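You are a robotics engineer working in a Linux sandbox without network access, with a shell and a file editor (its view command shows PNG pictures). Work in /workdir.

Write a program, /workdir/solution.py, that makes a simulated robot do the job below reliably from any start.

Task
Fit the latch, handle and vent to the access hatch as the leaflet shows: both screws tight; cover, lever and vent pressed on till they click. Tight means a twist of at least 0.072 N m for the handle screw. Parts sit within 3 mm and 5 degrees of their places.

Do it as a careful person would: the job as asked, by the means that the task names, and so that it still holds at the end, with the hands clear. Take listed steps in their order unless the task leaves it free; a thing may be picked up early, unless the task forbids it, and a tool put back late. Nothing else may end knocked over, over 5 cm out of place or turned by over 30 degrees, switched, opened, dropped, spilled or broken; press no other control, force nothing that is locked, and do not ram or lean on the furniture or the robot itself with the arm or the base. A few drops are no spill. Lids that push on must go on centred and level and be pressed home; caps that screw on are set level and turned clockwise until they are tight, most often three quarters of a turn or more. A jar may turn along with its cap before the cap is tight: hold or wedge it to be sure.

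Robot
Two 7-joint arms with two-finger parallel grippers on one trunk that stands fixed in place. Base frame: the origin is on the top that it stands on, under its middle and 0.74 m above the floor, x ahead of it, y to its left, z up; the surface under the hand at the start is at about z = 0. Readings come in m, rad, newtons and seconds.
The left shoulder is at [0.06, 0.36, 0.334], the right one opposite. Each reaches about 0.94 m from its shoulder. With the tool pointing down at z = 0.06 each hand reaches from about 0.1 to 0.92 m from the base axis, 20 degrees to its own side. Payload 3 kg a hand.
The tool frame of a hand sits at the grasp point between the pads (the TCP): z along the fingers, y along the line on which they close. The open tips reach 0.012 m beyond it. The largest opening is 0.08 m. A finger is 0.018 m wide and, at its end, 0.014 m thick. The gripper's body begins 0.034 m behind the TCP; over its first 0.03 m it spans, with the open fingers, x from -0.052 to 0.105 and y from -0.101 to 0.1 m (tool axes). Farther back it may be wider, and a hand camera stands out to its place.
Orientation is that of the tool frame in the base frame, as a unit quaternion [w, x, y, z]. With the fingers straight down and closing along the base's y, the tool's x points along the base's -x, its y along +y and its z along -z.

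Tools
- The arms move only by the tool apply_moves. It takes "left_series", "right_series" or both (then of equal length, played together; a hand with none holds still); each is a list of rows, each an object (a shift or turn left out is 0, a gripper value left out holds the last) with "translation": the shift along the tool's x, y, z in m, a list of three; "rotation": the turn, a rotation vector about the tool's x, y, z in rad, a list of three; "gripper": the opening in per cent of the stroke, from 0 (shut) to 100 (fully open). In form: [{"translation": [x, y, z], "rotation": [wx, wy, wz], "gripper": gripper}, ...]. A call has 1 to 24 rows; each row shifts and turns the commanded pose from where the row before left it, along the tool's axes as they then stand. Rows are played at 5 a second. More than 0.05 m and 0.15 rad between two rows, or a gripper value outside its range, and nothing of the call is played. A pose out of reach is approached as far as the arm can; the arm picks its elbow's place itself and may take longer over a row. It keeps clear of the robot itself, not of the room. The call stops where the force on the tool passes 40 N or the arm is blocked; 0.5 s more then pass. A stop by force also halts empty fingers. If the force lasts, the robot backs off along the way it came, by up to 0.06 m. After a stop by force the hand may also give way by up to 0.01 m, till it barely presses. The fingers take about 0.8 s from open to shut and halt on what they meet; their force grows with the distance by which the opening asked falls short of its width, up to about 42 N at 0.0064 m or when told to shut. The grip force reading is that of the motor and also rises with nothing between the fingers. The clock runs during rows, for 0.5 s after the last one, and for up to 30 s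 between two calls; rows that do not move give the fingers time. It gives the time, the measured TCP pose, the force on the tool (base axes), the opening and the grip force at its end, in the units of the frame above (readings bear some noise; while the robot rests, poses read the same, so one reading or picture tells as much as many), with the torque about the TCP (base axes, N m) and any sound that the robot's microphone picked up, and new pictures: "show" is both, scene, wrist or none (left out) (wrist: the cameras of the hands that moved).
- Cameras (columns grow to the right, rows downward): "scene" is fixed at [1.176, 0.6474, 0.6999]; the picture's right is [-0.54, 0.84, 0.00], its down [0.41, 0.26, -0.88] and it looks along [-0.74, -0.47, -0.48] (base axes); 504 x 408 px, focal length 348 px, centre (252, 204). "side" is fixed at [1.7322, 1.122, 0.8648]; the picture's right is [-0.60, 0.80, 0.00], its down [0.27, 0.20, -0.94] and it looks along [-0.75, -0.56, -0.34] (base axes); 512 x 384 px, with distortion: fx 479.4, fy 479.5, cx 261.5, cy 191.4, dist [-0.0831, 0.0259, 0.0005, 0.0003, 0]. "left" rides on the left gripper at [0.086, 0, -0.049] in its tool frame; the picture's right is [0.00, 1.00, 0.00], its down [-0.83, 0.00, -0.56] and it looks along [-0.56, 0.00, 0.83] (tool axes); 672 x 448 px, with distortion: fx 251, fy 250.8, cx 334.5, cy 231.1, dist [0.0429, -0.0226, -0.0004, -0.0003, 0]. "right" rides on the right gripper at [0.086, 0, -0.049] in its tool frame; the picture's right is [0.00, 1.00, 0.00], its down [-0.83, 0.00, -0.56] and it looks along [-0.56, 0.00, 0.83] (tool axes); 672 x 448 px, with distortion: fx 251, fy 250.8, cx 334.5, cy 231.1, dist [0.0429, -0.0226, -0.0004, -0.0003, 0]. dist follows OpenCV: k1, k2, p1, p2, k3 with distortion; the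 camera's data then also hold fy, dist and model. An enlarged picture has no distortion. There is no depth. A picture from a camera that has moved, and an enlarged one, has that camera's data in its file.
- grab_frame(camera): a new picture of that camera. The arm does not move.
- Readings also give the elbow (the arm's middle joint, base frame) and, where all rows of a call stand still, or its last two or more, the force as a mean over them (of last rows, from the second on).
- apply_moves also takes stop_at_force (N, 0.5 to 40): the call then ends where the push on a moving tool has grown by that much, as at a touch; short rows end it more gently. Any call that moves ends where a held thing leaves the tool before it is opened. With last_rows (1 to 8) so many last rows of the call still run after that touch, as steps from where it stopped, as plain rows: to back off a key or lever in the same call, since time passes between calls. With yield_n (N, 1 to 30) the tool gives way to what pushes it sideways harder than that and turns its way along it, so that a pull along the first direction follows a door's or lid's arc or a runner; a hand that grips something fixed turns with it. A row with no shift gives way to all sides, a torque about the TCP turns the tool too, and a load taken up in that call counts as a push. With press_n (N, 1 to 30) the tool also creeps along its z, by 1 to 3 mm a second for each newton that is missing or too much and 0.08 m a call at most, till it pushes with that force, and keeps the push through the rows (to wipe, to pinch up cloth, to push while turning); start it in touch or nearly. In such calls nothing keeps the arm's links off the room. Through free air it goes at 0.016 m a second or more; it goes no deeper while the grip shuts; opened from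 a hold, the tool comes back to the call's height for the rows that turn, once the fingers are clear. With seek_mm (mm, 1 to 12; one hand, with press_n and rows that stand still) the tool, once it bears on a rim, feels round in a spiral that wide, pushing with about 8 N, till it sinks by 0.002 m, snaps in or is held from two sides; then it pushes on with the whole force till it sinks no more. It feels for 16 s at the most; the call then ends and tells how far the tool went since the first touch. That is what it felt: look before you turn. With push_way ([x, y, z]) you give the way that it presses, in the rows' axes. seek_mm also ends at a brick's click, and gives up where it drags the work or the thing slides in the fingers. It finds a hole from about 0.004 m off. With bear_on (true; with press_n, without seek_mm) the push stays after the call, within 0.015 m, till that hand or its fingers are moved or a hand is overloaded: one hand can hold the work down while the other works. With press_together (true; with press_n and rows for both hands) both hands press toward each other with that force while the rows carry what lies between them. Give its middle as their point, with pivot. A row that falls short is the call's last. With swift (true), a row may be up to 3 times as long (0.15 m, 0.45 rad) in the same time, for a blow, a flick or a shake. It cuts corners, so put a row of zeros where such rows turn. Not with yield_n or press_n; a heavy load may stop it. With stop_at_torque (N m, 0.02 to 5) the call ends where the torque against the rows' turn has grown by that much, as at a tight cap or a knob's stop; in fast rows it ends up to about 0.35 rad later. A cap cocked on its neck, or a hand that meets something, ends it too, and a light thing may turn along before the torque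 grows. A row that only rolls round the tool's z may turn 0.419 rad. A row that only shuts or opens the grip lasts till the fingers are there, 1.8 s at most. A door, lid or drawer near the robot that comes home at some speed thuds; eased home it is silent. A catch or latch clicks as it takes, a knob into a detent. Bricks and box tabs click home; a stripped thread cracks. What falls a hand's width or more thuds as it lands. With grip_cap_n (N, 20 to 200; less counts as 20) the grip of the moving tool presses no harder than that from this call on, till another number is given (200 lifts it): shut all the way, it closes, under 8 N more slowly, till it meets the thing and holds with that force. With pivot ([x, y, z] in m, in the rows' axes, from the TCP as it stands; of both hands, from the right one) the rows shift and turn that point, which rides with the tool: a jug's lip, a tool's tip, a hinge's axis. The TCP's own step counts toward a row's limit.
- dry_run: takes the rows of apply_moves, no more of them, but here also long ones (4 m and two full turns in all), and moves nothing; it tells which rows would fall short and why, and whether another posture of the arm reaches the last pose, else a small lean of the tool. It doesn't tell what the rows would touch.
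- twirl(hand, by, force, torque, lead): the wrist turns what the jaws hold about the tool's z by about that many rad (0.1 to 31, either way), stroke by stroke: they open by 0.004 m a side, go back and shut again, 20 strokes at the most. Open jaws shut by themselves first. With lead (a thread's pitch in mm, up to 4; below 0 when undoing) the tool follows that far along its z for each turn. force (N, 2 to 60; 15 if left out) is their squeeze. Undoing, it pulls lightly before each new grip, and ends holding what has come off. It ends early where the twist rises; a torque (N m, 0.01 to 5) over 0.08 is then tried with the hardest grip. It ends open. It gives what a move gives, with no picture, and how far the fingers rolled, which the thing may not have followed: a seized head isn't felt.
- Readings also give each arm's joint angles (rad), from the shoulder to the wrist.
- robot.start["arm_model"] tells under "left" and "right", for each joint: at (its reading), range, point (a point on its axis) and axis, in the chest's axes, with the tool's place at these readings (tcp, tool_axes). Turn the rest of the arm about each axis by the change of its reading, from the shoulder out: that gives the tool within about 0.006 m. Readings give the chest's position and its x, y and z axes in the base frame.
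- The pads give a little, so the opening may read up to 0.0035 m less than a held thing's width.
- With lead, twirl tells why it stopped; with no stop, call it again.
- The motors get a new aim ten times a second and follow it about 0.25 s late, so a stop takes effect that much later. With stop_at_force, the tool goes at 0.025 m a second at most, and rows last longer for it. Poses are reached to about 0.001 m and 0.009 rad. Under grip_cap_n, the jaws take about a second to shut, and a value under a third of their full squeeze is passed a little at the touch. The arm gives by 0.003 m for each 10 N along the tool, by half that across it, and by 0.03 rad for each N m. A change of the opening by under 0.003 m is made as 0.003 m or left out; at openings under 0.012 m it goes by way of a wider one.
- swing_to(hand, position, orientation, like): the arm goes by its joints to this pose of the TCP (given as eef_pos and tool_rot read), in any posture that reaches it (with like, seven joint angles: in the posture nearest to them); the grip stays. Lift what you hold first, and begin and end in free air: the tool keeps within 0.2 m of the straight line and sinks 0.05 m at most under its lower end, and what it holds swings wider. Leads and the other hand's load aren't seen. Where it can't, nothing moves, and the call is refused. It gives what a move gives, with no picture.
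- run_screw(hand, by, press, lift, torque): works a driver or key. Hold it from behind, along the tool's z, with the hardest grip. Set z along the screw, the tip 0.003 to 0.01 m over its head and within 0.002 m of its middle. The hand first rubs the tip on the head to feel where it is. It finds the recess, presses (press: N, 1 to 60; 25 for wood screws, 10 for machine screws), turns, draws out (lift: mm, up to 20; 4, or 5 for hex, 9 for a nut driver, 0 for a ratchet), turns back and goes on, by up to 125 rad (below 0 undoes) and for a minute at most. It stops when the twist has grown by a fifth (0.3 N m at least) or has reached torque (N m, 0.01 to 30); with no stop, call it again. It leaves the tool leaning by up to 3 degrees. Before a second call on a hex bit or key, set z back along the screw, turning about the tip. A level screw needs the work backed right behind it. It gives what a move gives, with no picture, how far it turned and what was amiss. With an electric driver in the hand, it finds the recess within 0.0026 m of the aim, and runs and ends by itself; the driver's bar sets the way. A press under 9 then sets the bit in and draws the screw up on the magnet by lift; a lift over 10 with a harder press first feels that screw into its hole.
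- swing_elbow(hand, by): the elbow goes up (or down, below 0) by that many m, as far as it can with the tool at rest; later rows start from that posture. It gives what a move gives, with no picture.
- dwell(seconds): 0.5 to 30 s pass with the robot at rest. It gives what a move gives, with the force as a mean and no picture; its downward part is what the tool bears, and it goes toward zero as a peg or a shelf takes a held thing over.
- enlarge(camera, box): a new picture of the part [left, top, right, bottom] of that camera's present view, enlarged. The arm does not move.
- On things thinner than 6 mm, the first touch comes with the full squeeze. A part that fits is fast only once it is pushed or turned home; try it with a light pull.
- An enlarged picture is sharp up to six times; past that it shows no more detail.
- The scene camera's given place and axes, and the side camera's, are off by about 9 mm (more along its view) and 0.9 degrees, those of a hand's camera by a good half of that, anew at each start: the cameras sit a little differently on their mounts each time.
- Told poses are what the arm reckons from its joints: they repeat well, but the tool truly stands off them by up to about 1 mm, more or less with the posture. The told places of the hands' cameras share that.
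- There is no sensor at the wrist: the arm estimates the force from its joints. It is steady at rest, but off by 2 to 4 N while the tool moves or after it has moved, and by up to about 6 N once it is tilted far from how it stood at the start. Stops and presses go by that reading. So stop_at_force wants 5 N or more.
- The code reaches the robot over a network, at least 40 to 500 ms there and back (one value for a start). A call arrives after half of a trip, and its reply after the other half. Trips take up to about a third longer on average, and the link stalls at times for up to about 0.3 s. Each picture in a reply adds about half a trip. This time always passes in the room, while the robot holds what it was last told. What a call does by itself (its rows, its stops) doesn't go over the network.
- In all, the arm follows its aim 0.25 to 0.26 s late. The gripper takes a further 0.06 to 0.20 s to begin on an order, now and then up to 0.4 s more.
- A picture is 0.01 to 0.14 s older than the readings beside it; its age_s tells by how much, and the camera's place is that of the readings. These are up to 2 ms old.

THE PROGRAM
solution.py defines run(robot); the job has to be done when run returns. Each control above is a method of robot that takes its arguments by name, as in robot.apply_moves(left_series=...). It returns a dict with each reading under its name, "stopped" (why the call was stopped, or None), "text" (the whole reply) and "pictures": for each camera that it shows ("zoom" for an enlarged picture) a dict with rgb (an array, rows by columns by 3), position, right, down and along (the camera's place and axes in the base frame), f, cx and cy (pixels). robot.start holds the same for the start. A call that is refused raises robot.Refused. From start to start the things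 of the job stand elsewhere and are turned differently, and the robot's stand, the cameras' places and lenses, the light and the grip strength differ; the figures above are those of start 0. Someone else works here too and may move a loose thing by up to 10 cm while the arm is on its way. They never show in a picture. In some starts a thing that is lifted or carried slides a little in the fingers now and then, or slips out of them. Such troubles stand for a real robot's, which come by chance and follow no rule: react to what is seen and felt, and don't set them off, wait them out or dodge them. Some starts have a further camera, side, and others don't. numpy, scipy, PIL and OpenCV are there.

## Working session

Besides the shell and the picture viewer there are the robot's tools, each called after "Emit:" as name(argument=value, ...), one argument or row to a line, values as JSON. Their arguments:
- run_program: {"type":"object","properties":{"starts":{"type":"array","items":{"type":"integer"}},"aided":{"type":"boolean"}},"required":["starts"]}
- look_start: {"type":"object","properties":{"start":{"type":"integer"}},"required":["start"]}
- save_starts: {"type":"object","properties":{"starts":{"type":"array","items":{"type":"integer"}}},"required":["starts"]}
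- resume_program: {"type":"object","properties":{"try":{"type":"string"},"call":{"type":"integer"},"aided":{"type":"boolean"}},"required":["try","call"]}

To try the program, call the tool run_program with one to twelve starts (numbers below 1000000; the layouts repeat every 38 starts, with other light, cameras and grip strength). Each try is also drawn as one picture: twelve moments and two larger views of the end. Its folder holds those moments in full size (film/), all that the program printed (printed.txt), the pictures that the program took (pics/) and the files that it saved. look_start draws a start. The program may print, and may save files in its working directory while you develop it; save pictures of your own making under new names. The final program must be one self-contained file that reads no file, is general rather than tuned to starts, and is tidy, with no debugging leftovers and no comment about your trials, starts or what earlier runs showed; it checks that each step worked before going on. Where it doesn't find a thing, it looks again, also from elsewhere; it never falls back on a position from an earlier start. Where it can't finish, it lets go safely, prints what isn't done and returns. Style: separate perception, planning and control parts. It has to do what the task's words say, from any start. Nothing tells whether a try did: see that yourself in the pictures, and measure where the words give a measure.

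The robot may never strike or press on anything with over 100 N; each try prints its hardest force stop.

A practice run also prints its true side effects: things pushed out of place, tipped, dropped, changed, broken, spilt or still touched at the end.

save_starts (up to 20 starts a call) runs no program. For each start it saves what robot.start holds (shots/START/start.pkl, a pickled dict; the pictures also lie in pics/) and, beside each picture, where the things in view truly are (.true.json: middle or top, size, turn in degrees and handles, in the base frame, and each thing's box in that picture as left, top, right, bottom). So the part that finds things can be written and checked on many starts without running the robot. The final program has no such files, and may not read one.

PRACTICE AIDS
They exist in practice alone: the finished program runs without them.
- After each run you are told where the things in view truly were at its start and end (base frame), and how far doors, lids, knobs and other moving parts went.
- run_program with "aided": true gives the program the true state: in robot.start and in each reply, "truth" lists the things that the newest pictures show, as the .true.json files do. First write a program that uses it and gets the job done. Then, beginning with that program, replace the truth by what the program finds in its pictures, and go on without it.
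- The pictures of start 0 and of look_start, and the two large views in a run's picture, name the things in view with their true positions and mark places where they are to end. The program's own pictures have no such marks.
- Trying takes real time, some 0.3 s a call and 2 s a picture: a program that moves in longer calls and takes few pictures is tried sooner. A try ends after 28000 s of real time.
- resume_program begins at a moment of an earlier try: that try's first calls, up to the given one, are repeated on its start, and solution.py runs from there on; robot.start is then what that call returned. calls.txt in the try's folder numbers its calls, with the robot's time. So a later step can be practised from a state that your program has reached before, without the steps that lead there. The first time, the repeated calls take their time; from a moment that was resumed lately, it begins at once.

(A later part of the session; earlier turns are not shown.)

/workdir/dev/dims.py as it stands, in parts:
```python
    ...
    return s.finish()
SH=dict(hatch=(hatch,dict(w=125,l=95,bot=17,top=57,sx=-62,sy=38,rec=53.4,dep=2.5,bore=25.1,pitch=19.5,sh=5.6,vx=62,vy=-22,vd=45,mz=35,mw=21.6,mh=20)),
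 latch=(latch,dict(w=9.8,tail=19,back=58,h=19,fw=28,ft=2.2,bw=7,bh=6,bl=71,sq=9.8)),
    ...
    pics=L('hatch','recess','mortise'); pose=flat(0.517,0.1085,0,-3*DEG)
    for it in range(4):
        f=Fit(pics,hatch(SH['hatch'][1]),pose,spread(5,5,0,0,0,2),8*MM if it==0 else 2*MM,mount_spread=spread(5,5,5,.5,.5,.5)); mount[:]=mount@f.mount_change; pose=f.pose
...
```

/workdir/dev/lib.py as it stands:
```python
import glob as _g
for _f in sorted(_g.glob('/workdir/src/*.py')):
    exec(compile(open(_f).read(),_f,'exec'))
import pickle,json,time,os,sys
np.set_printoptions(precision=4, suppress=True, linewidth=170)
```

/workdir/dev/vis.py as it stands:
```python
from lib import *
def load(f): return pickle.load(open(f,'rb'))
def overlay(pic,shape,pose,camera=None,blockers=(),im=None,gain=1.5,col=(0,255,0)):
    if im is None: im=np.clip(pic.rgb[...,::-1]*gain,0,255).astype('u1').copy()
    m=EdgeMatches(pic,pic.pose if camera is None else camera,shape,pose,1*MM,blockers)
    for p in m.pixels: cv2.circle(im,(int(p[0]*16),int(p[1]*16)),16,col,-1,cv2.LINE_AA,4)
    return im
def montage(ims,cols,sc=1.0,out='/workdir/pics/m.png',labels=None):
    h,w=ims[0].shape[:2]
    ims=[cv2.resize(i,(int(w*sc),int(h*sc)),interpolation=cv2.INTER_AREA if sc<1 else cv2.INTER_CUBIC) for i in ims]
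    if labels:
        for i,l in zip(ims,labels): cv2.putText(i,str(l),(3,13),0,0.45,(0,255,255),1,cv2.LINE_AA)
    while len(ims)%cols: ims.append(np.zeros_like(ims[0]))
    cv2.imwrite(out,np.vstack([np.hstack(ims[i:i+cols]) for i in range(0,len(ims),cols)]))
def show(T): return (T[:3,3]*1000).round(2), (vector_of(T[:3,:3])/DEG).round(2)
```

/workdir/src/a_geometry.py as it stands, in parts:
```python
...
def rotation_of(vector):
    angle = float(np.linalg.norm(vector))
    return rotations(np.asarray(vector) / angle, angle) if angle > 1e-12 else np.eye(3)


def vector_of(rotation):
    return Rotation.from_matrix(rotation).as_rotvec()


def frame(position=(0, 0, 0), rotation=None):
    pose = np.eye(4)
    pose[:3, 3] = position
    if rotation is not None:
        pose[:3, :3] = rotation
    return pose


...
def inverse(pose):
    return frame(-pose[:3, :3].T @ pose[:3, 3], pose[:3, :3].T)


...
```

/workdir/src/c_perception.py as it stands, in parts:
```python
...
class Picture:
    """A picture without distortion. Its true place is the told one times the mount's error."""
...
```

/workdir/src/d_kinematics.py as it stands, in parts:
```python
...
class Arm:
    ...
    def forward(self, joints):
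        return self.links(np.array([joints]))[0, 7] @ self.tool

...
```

View /workdir/pics/m.png

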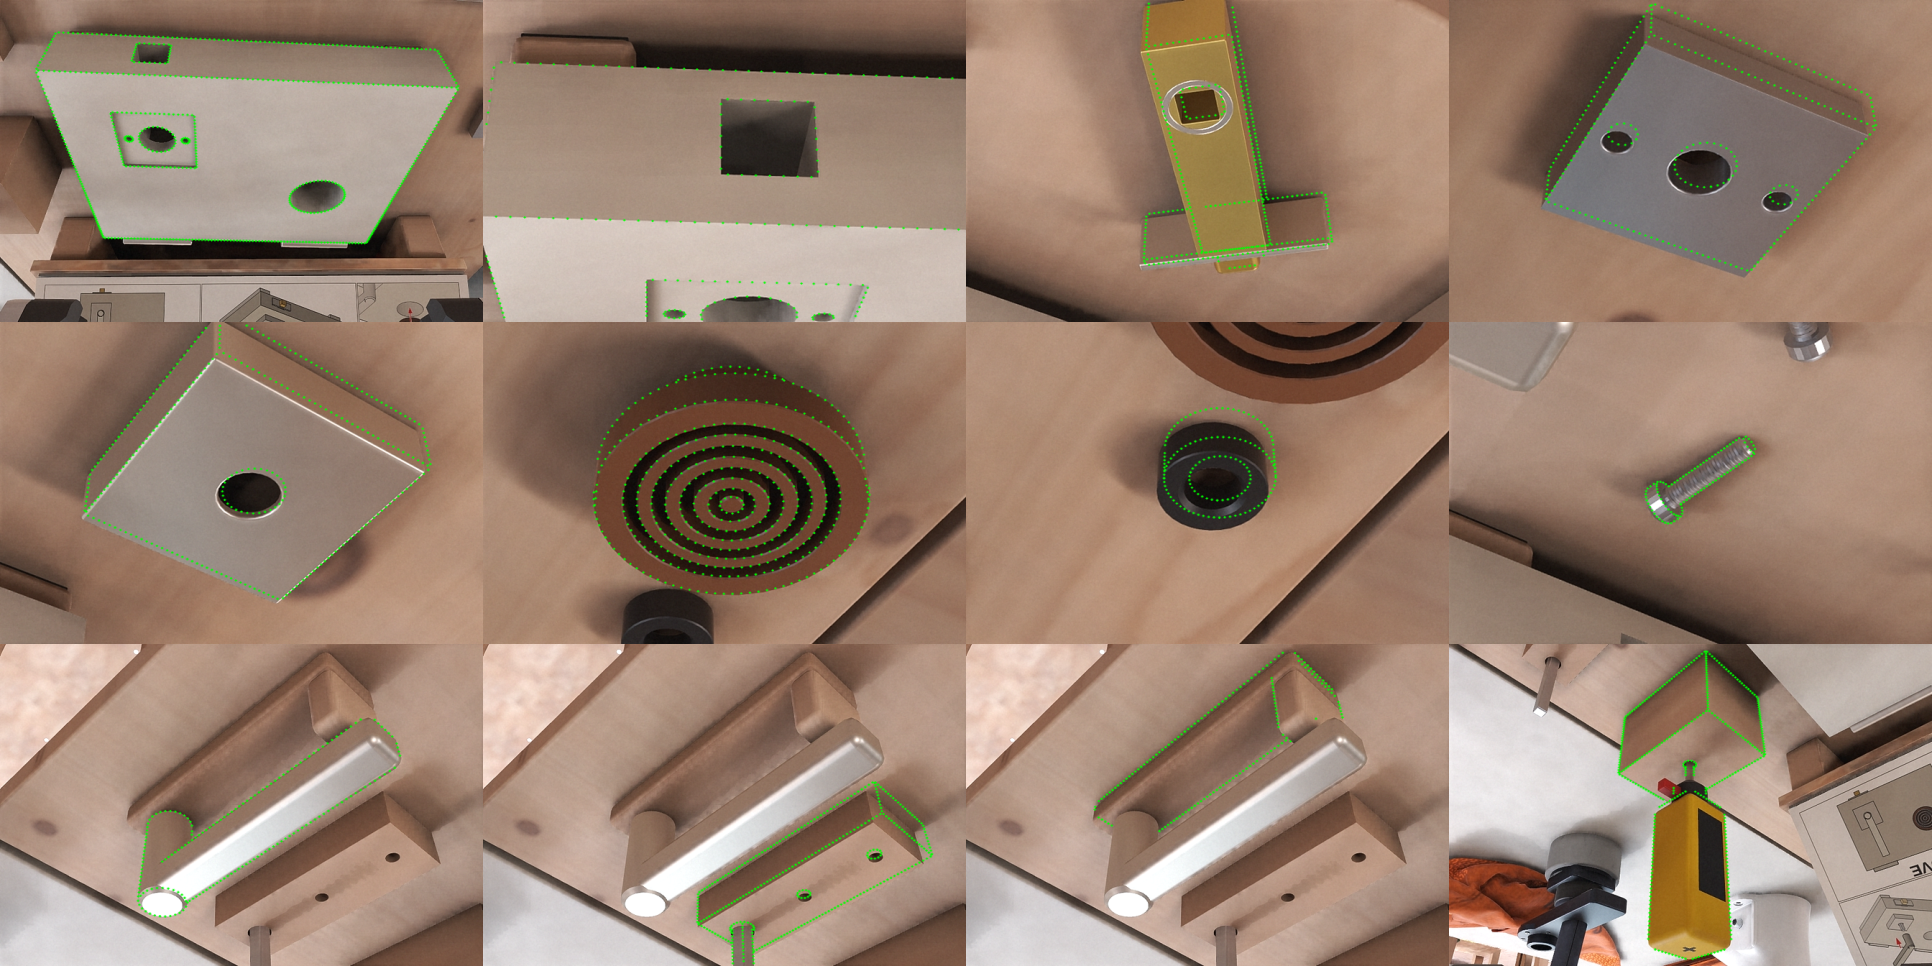

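```bash
cd /workdir/dev; sed -i 's/bot=17,top=57/bot=15,top=55/; s/mz=35,mw/mz=33,mw/; s/for it in range(4):/for it in range(2):/' dims.py; python3 dims.py
```

```text
(array([-4.1 ,  0.43,  5.13]), array([-0.37,  0.57,  0.06])) (array([517.1 , 108.45,  -0.  ]), array([-0.  ,  0.  , -2.97])) 0.9089055643523082 [[0.1, 0.0, 0.1], [-0.0, 0.1, -0.0], [-0.1, 0.2, -0.1], [-0.0, -0.0, -0.0], [-0.1, -0.1, -0.0], [0.1, -0.1, -0.0], [-0.0, 0.0, 0.3], [-0.0, -0.1, -0.1]]
hatch score 0.91 (array([517.07, 108.43,  -0.  ]), array([-0.  ,  0.  , -2.97])) w=124.99 l=94.99 bot=14.98 sx=-61.95 sy=38.00 rec=53.40 dep=2.47 bore=25.15 pitch=19.49 sh=5.58 vx=61.97 vy=-22.00 vd=44.90 mz=33.02 mw=21.57 mh=19.94
(array([-4.23,  0.44,  5.12]), array([-0.37,  0.6 ,  0.04])) (array([517.11, 108.46,  -0.  ]), array([-0.  ,  0.  , -2.93])) 0.9098671027367035 [[0.1, 0.0, 0.1], [-0.1, 0.1, -0.1], [-0.1, 0.1, -0.1], [-0.0, -0.0, -0.0], [-0.1, -0.1, -0.0], [0.2, -0.1, -0.0], [-0.0, 0.0, 0.2], [0.0, -0.1, -0.0]]
hatch score 0.91 (array([517.12, 108.44,  -0.  ]), array([-0.  ,  0.  , -2.93])) w=125.00 l=95.00 bot=14.98 sx=-61.95 sy=38.00 rec=53.40 dep=2.47 bore=25.16 pitch=19.49 sh=5.58 vx=61.98 vy=-22.00 vd=44.90 mz=33.02 mw=21.57 mh=19.95
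latch score 0.92 (array([508.18, 307.77,   0.  ]), array([   0.  ,    0.  , -139.85])) w=10.04 tail=18.92 back=57.44 h=18.25 fw=27.79 ft=2.94 bw=6.95 bh=6.40 bl=70.98 sq=9.62
plate score 0.94 (array([737.27, 134.31,   0.  ]), array([ 0.  , -0.  ,  2.79])) w=26.10 h=9.60 bore=13.33 pitch=19.60 sh=6.12
cover score 0.94 (array([660.6 , 260.34,  -0.  ]), array([  0.  ,   0.  , -94.05])) w=29.51 h=14.62 bore=14.99
vent score 0.91 (array([791.63, 282.4 ,   0.  ]), array([ 0.  , -0.  ,  8.77])) d=58.06 fz=12.36? h=20.48? sd=41.82? r0=45.92 r1=40.02 r2=33.88 r3=28.05 r4=21.88 r5=16.05 r6=9.87 r7=5.02
cassette score 0.87 (array([809.61, 220.28,   0.  ]), array([ -0. ,  -0. , -15.6])) d=23.92 h=9.38 b=14.87
screw score 0.81 (array([446.42, 233.94,   4.86]), array([ 78.24,  53.53, -87.76])) hd=9.30 hh=3.59 sd=4.65 l=22.07
lever score 0.80 (array([283.01, 292.76,  13.11]), array([-0.  , -0.  ,  0.24])) d=19.87 h=43.22 l=111.33 w=8.35 b=29.53 t=42.82
block score 0.79 (array([260.15, 211.25,   0.  ]), array([-0.  ,  0.  , -0.05])) a=13.06 b=102.82 w=20.02 h=19.99 d0=12.52 x1=42.04 x2=84.21 d1=6.49 s=3.84 top=75.95
stand score 0.63 (array([282.47, 292.76,  -0.  ]), array([ 0.  , -0.  , -0.23])) a=14.04? b=103.44? w=15.00 h=8.01 r0=92.16? r1=103.82? rw=14.74 rh=41.67?
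driver score 0.85 (array([292.02,  89.94,   0.  ]), array([-0.  , -0.  ,  0.11])) a=52.66 b=34.87 h=70.25 hole=10.87 w=20.68 w2=20.57 z0=114.83 z1=225.98 sd=6.84 cd=26.75 cz=94.00?
```

View /workdir/pics/m.png

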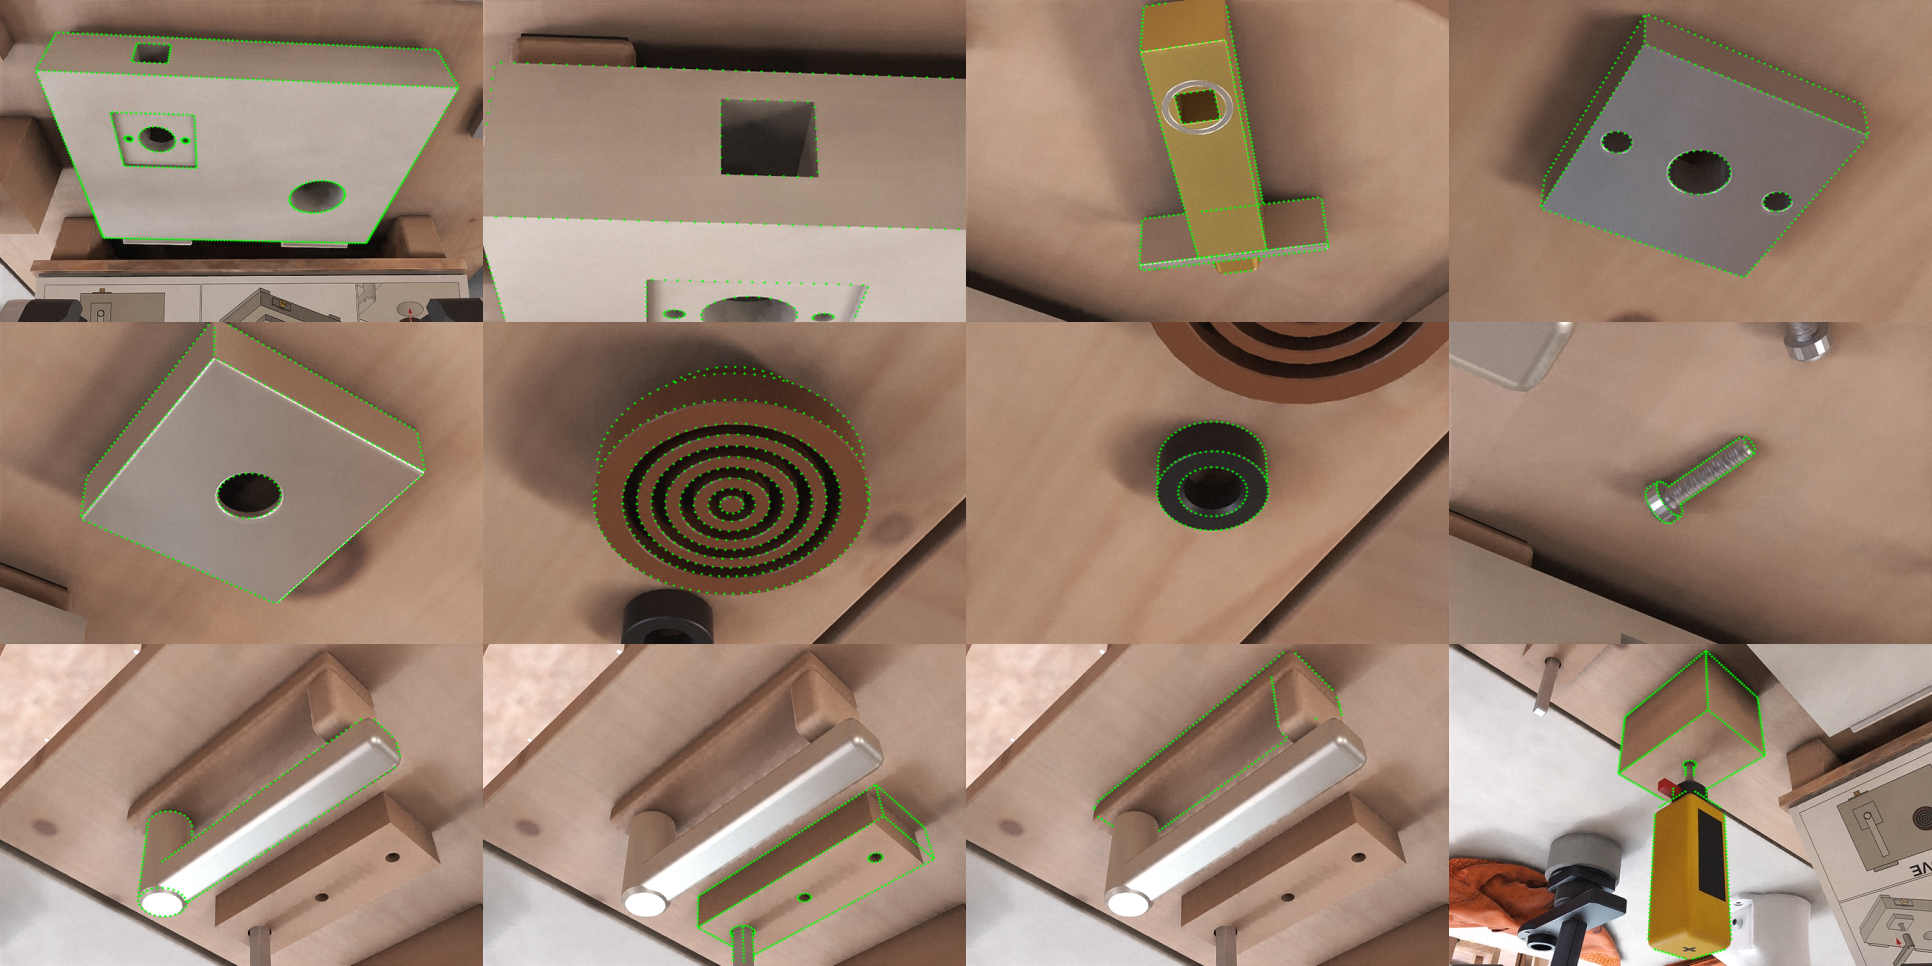

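```bash
cd /workdir
df -h /workdir | tail -1; cat > dev/t1.py <<'E'
from vis import *
ms=[]
for s in range(38):
    d=pickle.load(open(f'/workdir/shots/{s}/start.pkl','rb'))
    for side in('left','right'):
        a=Arm(d,side); T=a.forward(d['arm_model'][side]['at']); p=Picture(d['pictures'][side]); m=inverse(T)@p.told
        T2=frame(d[side+'_eef_pos'],Rotation.from_quat(np.roll(d[side+'_tool_rot'],-1)).as_matrix()); m2=inverse(T2)@p.told
        ms.append(np.r_[m[:3,3]*1000,vector_of(m[:3,:3])/DEG,m2[:3,3]*1000,vector_of(m2[:3,:3])/DEG])
ms=np.array(ms); print(ms.mean(0),ms.std(0)); print(rotation_of(ms.mean(0)[9:]*DEG))
import glob
for s in range(38):
    for f in glob.glob(f'/workdir/shots/{s}/pics/*.true.json'):
        for t in json.load(open(f))['things']:
            if 'way bar' in t['name']: print(s,t['now'],end='; ')
print([s for s in range(38) if 'head pan, tilt' in pickle.load(open(f'/workdir/shots/{s}/start.pkl','rb'))])
# leaflet stand
from rect import *
p=load('/workdir/runs/004_start11/my/leaf.pkl'); cv2.imwrite('/workdir/pics/m.png',np.clip(cv2.resize(p['rgb'][::-1,::-1,::-1],None,fx=2,fy=2)*1.5,0,255))
E
cd dev; python3 t1.py
```

```text
/dev/vda        252G  1.7G   80G   3% /
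[ 85.8889   0.017  -49.2964 -26.8039 -26.7929  87.0533  85.9096  -0.0007 -49.287  -26.8079 -26.7917  87.0515] [0.8728 0.8713 0.6079 0.0614 0.0414 0.0461 0.8692 0.8801 0.6297 0.0681 0.0423 0.0556]
[[ 0.0004 -0.8269 -0.5623]
 [ 1.      0.0003  0.0003]
 [-0.0001 -0.5623  0.8269]]
6 0.005; 6 0.005; 6 0.005; 6 0.005; 7 0.005; 7 0.005; 7 0.005; 7 0.005; 8 0.005; 8 0.005; 8 0.005; 8 0.005; 11 0.005; 11 0.005; 11 0.005; 11 0.005; 14 0.005; 14 0.005; 14 0.005; 14 0.005; 16 0.005; 16 0.005; 16 0.005; 16 0.005; 18 0.005; 18 0.005; 18 0.005; 18 0.005; 19 0.005; 19 0.005; 19 0.005; 19 0.005; 21 0.005; 21 0.005; 21 0.005; 21 0.005; 22 0.005; 22 0.005; 22 0.005; 22 0.005; 25 0.005; 25 0.005; 25 0.005; 25 0.005; 27 0.005; 27 0.005; 27 0.005; 27 0.005; 28 0.005; 28 0.005; 28 0.005; 28 0.005; 30 0.005; 30 0.005; 30 0.005; 30 0.005; 31 0.005; 31 0.005; 31 0.005; 31 0.005; 34 0.005; 34 0.005; 34 0.005; 34 0.005; 37 0.005; 37 0.005; 37 0.005; 37 0.005; [2, 6, 7, 9, 10, 17, 19, 20, 26, 30, 35, 37][ WARN:0@1.036] global loadsave.cpp:1063 imwrite_ Unsupported depth image for selected encoder is fallbacked to CV_8U.
```

View /workdir/pics/m.png

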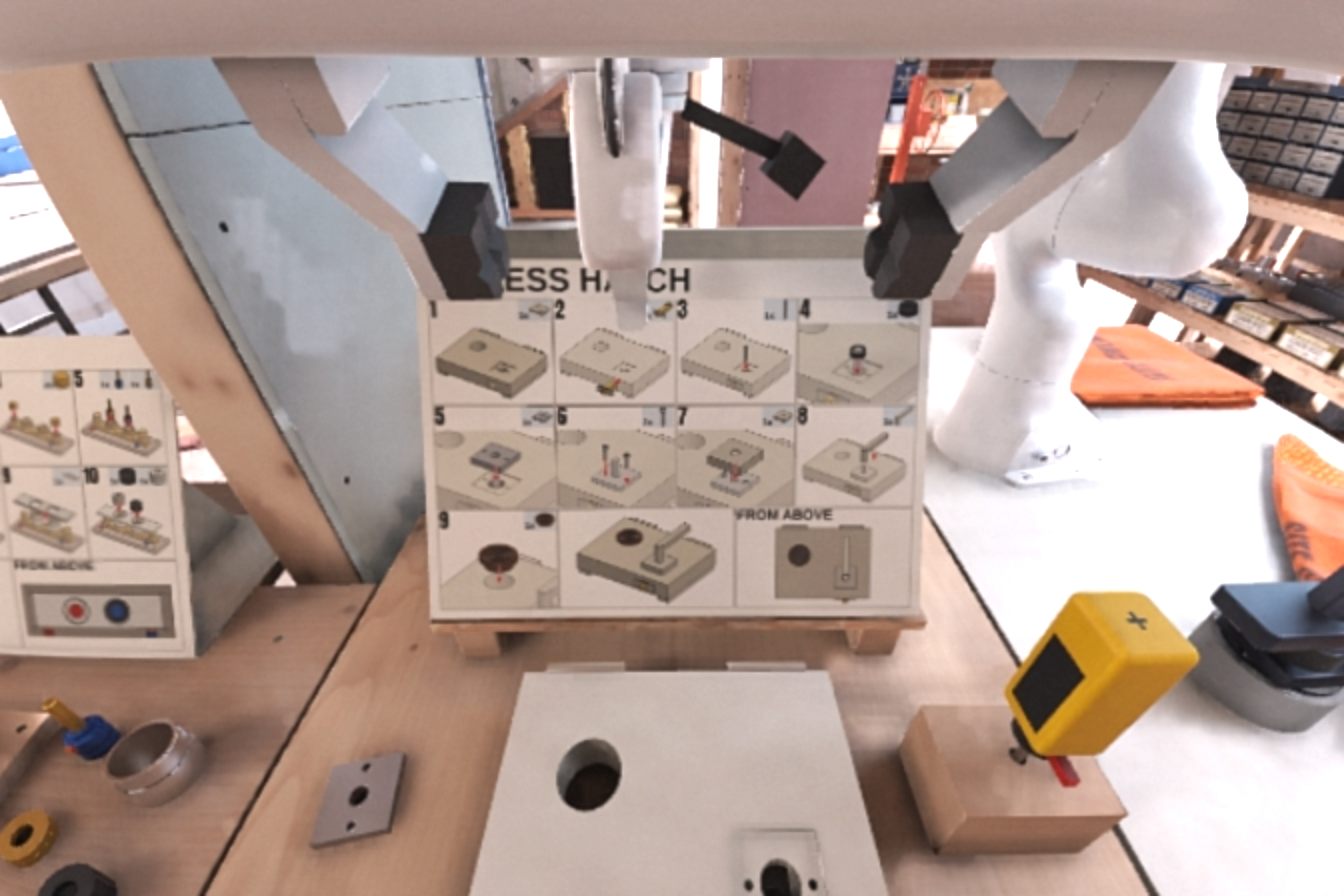

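```bash
cd /workdir; ls; ls src dev; wc -l src/* dev/*.py
```

```text
dev
mont.py
pics
runs
shots
solution.py
src
start0
stub.py
summ.py
summ.txt
dev:
__pycache__
base.py
dims.py
exp.py
lib.py
rect.py
t1.py
vis.py

src:
a_geometry.py
b_models.py
c_perception.py
d_kinematics.py
  112 src/a_geometry.py
   99 src/b_models.py
  237 src/c_perception.py
   80 src/d_kinematics.py
   69 dev/base.py
   90 dev/dims.py
   34 dev/exp.py
    5 dev/lib.py
   26 dev/rect.py
   18 dev/t1.py
   15 dev/vis.py
  785 total
```

```bash
cd /workdir; cat src/a_geometry.py src/b_models.py
```

```text
"""Fits the latch, handle and vent to the access hatch, in the order of the leaflet.

The file has five parts: geometry, models, perception, planning and control, followed by the job.
Lengths are in metres, angles in radians, and poses are 4 x 4 matrices.
"""
import itertools
import math

import cv2
import numpy as np
from scipy import ndimage
from scipy.spatial.transform import Rotation

MM = 0.001
DEG = math.pi / 180
EX, EY, EZ = np.eye(3)


# ======================================================================================
# Geometry
# ======================================================================================

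def unit(v):
    v = np.asarray(v, float)
    return v / np.maximum(np.linalg.norm(v, axis=-1, keepdims=True), 1e-12)


def skew(v):
    return np.array([[0, -v[2], v[1]], [v[2], 0, -v[0]], [-v[1], v[0], 0]])


def rotations(axis, angles):
    """Rotation matrices about one axis, for an array of angles."""
    k = skew(axis)
    angles = np.asarray(angles, float)[..., None, None]
    return np.eye(3) + np.sin(angles) * k + (1 - np.cos(angles)) * (k @ k)


def rotation_of(vector):
    angle = float(np.linalg.norm(vector))
    return rotations(np.asarray(vector) / angle, angle) if angle > 1e-12 else np.eye(3)


def vector_of(rotation):
    return Rotation.from_matrix(rotation).as_rotvec()


def frame(position=(0, 0, 0), rotation=None):
    pose = np.eye(4)
    pose[:3, 3] = position
    if rotation is not None:
        pose[:3, :3] = rotation
    return pose


def shift(x=0.0, y=0.0, z=0.0):
    return frame((x, y, z))


def turn(axis, angle):
    return frame(rotation=rotations(axis, angle))


def flat(x, y, z, yaw):
    return frame((x, y, z), rotations(EZ, yaw))


def inverse(pose):
    return frame(-pose[:3, :3].T @ pose[:3, 3], pose[:3, :3].T)


def moved(pose, offset):
    """The pose shifted along the axes that it is given in."""
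    return frame(pose[:3, 3] + offset, pose[:3, :3])


def apply(pose, points):
    return np.asarray(points, float) @ pose[:3, :3].T + pose[:3, 3]


def place_of(pose):
    return pose[:3, 3].copy()


def yaw_of(pose):
    return math.atan2(pose[1, 0], pose[0, 0])


def wrap(angle):
    return (angle + math.pi) % (2 * math.pi) - math.pi


def angle_between(a, b):
    return math.acos(float(np.clip(unit(a) @ unit(b), -1, 1)))


def difference(a, b):
    """Distance and angle between two poses."""
    cosine = (np.trace(a[:3, :3].T @ b[:3, :3]) - 1) / 2
    return float(np.linalg.norm(a[:3, 3] - b[:3, 3])), math.acos(float(np.clip(cosine, -1, 1)))


def blend(a, b, share):
    step = vector_of(a[:3, :3].T @ b[:3, :3]) * share
    return frame(a[:3, 3] + (b[:3, 3] - a[:3, 3]) * share, a[:3, :3] @ rotation_of(step))


def axes_from(z, y):
    """The rotation whose z axis is z and whose y axis is as near to y as it can be."""
    z = unit(z)
    x = unit(np.cross(y, z))
    return np.column_stack([x, np.cross(z, x), z])


# ======================================================================================
# Models of the things (all sizes in this part are given in millimetres)
# ======================================================================================

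class Shape:
    """A thing's solids, for clearance and hiding, and points along its edges, for matching pictures.

    An edge point has a tangent, the normals of the two faces that meet there, the radius to which
    the edge is rounded, and the direction in which the picture is known to be darker (or zeros).
    """

    def __init__(self, spacing=2.0):
        self.spacing = spacing * MM
        self.solids = []
        self.edges = np.zeros((0, 16))
        self.owners = []

    def add_edges(self, points, tangents, first, second, radius=0.0, darker=(0, 0, 0)):
        columns = [np.broadcast_to(c, points.shape) for c in (points, tangents, first, second, darker)]
        self.edges = np.vstack([self.edges, np.column_stack(columns + [np.full(len(points), radius)])])
        self.owners += [len(self.solids) - 1] * len(points)

    def add_line(self, a, b, first, second, radius=0.0, darker=(0, 0, 0)):
        count = max(2, round(np.linalg.norm(b - a) / self.spacing))
        points = a + np.outer((np.arange(count) + 0.5) / count, b - a)
        self.add_edges(points, unit(b - a), first, second, radius, darker)

    def circle(self, pose, radius):
        count = max(12, round(2 * math.pi * radius / self.spacing))
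        outward = rotations(EZ, np.arange(count) * 2 * math.pi / count)[:, :, 0] @ pose[:3, :3].T
        return pose[:3, 3] + radius * outward, np.cross(pose[:3, 2], outward), outward

    def box(self, xs, ys, zs, radius=0.0, drawn=True, rotation=None):
        low, high = np.array([xs, ys, zs]).T * MM
        pose, half = frame((low + high) / 2, rotation), (high - low) / 2
        self.solids.append((False, pose, half))
        core = half - radius * MM
        for i, j, k in ((0, 1, 2), (1, 2, 0), (2, 0, 1)) if drawn else ():
            for first, second in itertools.product((pose[:3, j], -pose[:3, j]), (pose[:3, k], -pose[:3, k])):
                middle, along = pose[:3, 3] + first * core[j] + second * core[k], pose[:3, i] * core[i]
                self.add_line(middle - along, middle + along, first, second, radius * MM)
        return self

    def cylinder(self, diameter, zs, centre=(0, 0), radius=0.0, rims=(-1, 1), drawn=True):
        size, half = diameter * MM / 2, (zs[1] - zs[0]) * MM / 2
        pose = shift(centre[0] * MM, centre[1] * MM, (zs[0] + zs[1]) * MM / 2)
        self.solids.append((True, pose, np.array([size, size, half])))
        if drawn:
            along = EZ * (half - radius * MM)
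            for end in rims:
                points, tangents, outward = self.circle(moved(pose, end * along), size - radius * MM)
                self.add_edges(points, tangents, outward, end * EZ, radius * MM)
            for first, second in itertools.product((EX, -EX), (EY, -EY)):
                self.add_line(pose[:3, 3] - along, pose[:3, 3] + along, first, second, size)
        return self

    def ring(self, centre, diameter, up=1, dark=1):
        """A circle on a level face; dark is 1 where it is darker inside, -1 where outside."""
        points, tangents, outward = self.circle(frame(np.array(centre) * MM), diameter * MM / 2)
        self.add_edges(points, tangents, up * EZ, up * EZ, darker=-dark * outward)
        return self

    def square(self, centre, size, normal=EZ, dark=1):
        axes = axes_from(normal, EY if abs(normal[2]) else EZ)
        centre, (u, v) = np.array(centre) * MM, (axes[:, :2] * np.array(size) * MM / 2).T
        for out, along in ((u, v), (-u, v), (v, u), (-v, u)):
            self.add_line(centre + out - along, centre + out + along, normal, normal, darker=-dark * unit(out))
        return self

    def finish(self):
        """Drops the edges that lie inside or against another solid."""
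        points, _, first, second, _, radius = self.columns()
        surface = points + unit(first + second) * (radius[:, None] + 0.2 * MM)
        buried = np.zeros(len(points), bool)
        for index, (is_round, pose, half) in enumerate(self.solids):
            buried |= is_inside(is_round, half, apply(inverse(pose), surface)) & (np.array(self.owners) != index)
        self.edges = self.edges[~buried | np.all(first == second, 1)]
        return self

    def columns(self):
        e = self.edges
        return e[:, 0:3], e[:, 3:6], e[:, 6:9], e[:, 9:12], e[:, 12:15], e[:, 15]

    def placed(self, pose):
        return [(is_round, pose @ own, half) for is_round, own, half in self.solids]

    def corners(self):
        """Points that span the thing's convex hull."""
        signs = np.array(list(itertools.product((-1, 1), repeat=3)))
        rim = rotations(EZ, np.arange(16) * math.pi / 8)[:, :, 0]
        return np.vstack([apply(pose, (np.vstack([rim + EZ, rim - EZ]) if is_round else signs) * half)
                          for is_round, pose, half in self.solids])


def is_inside(is_round, half, points):
    inside = np.all(np.abs(points) <= half, -1)
    return inside & (np.hypot(points[..., 0], points[..., 1]) <= half[0]) if is_round else inside
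```

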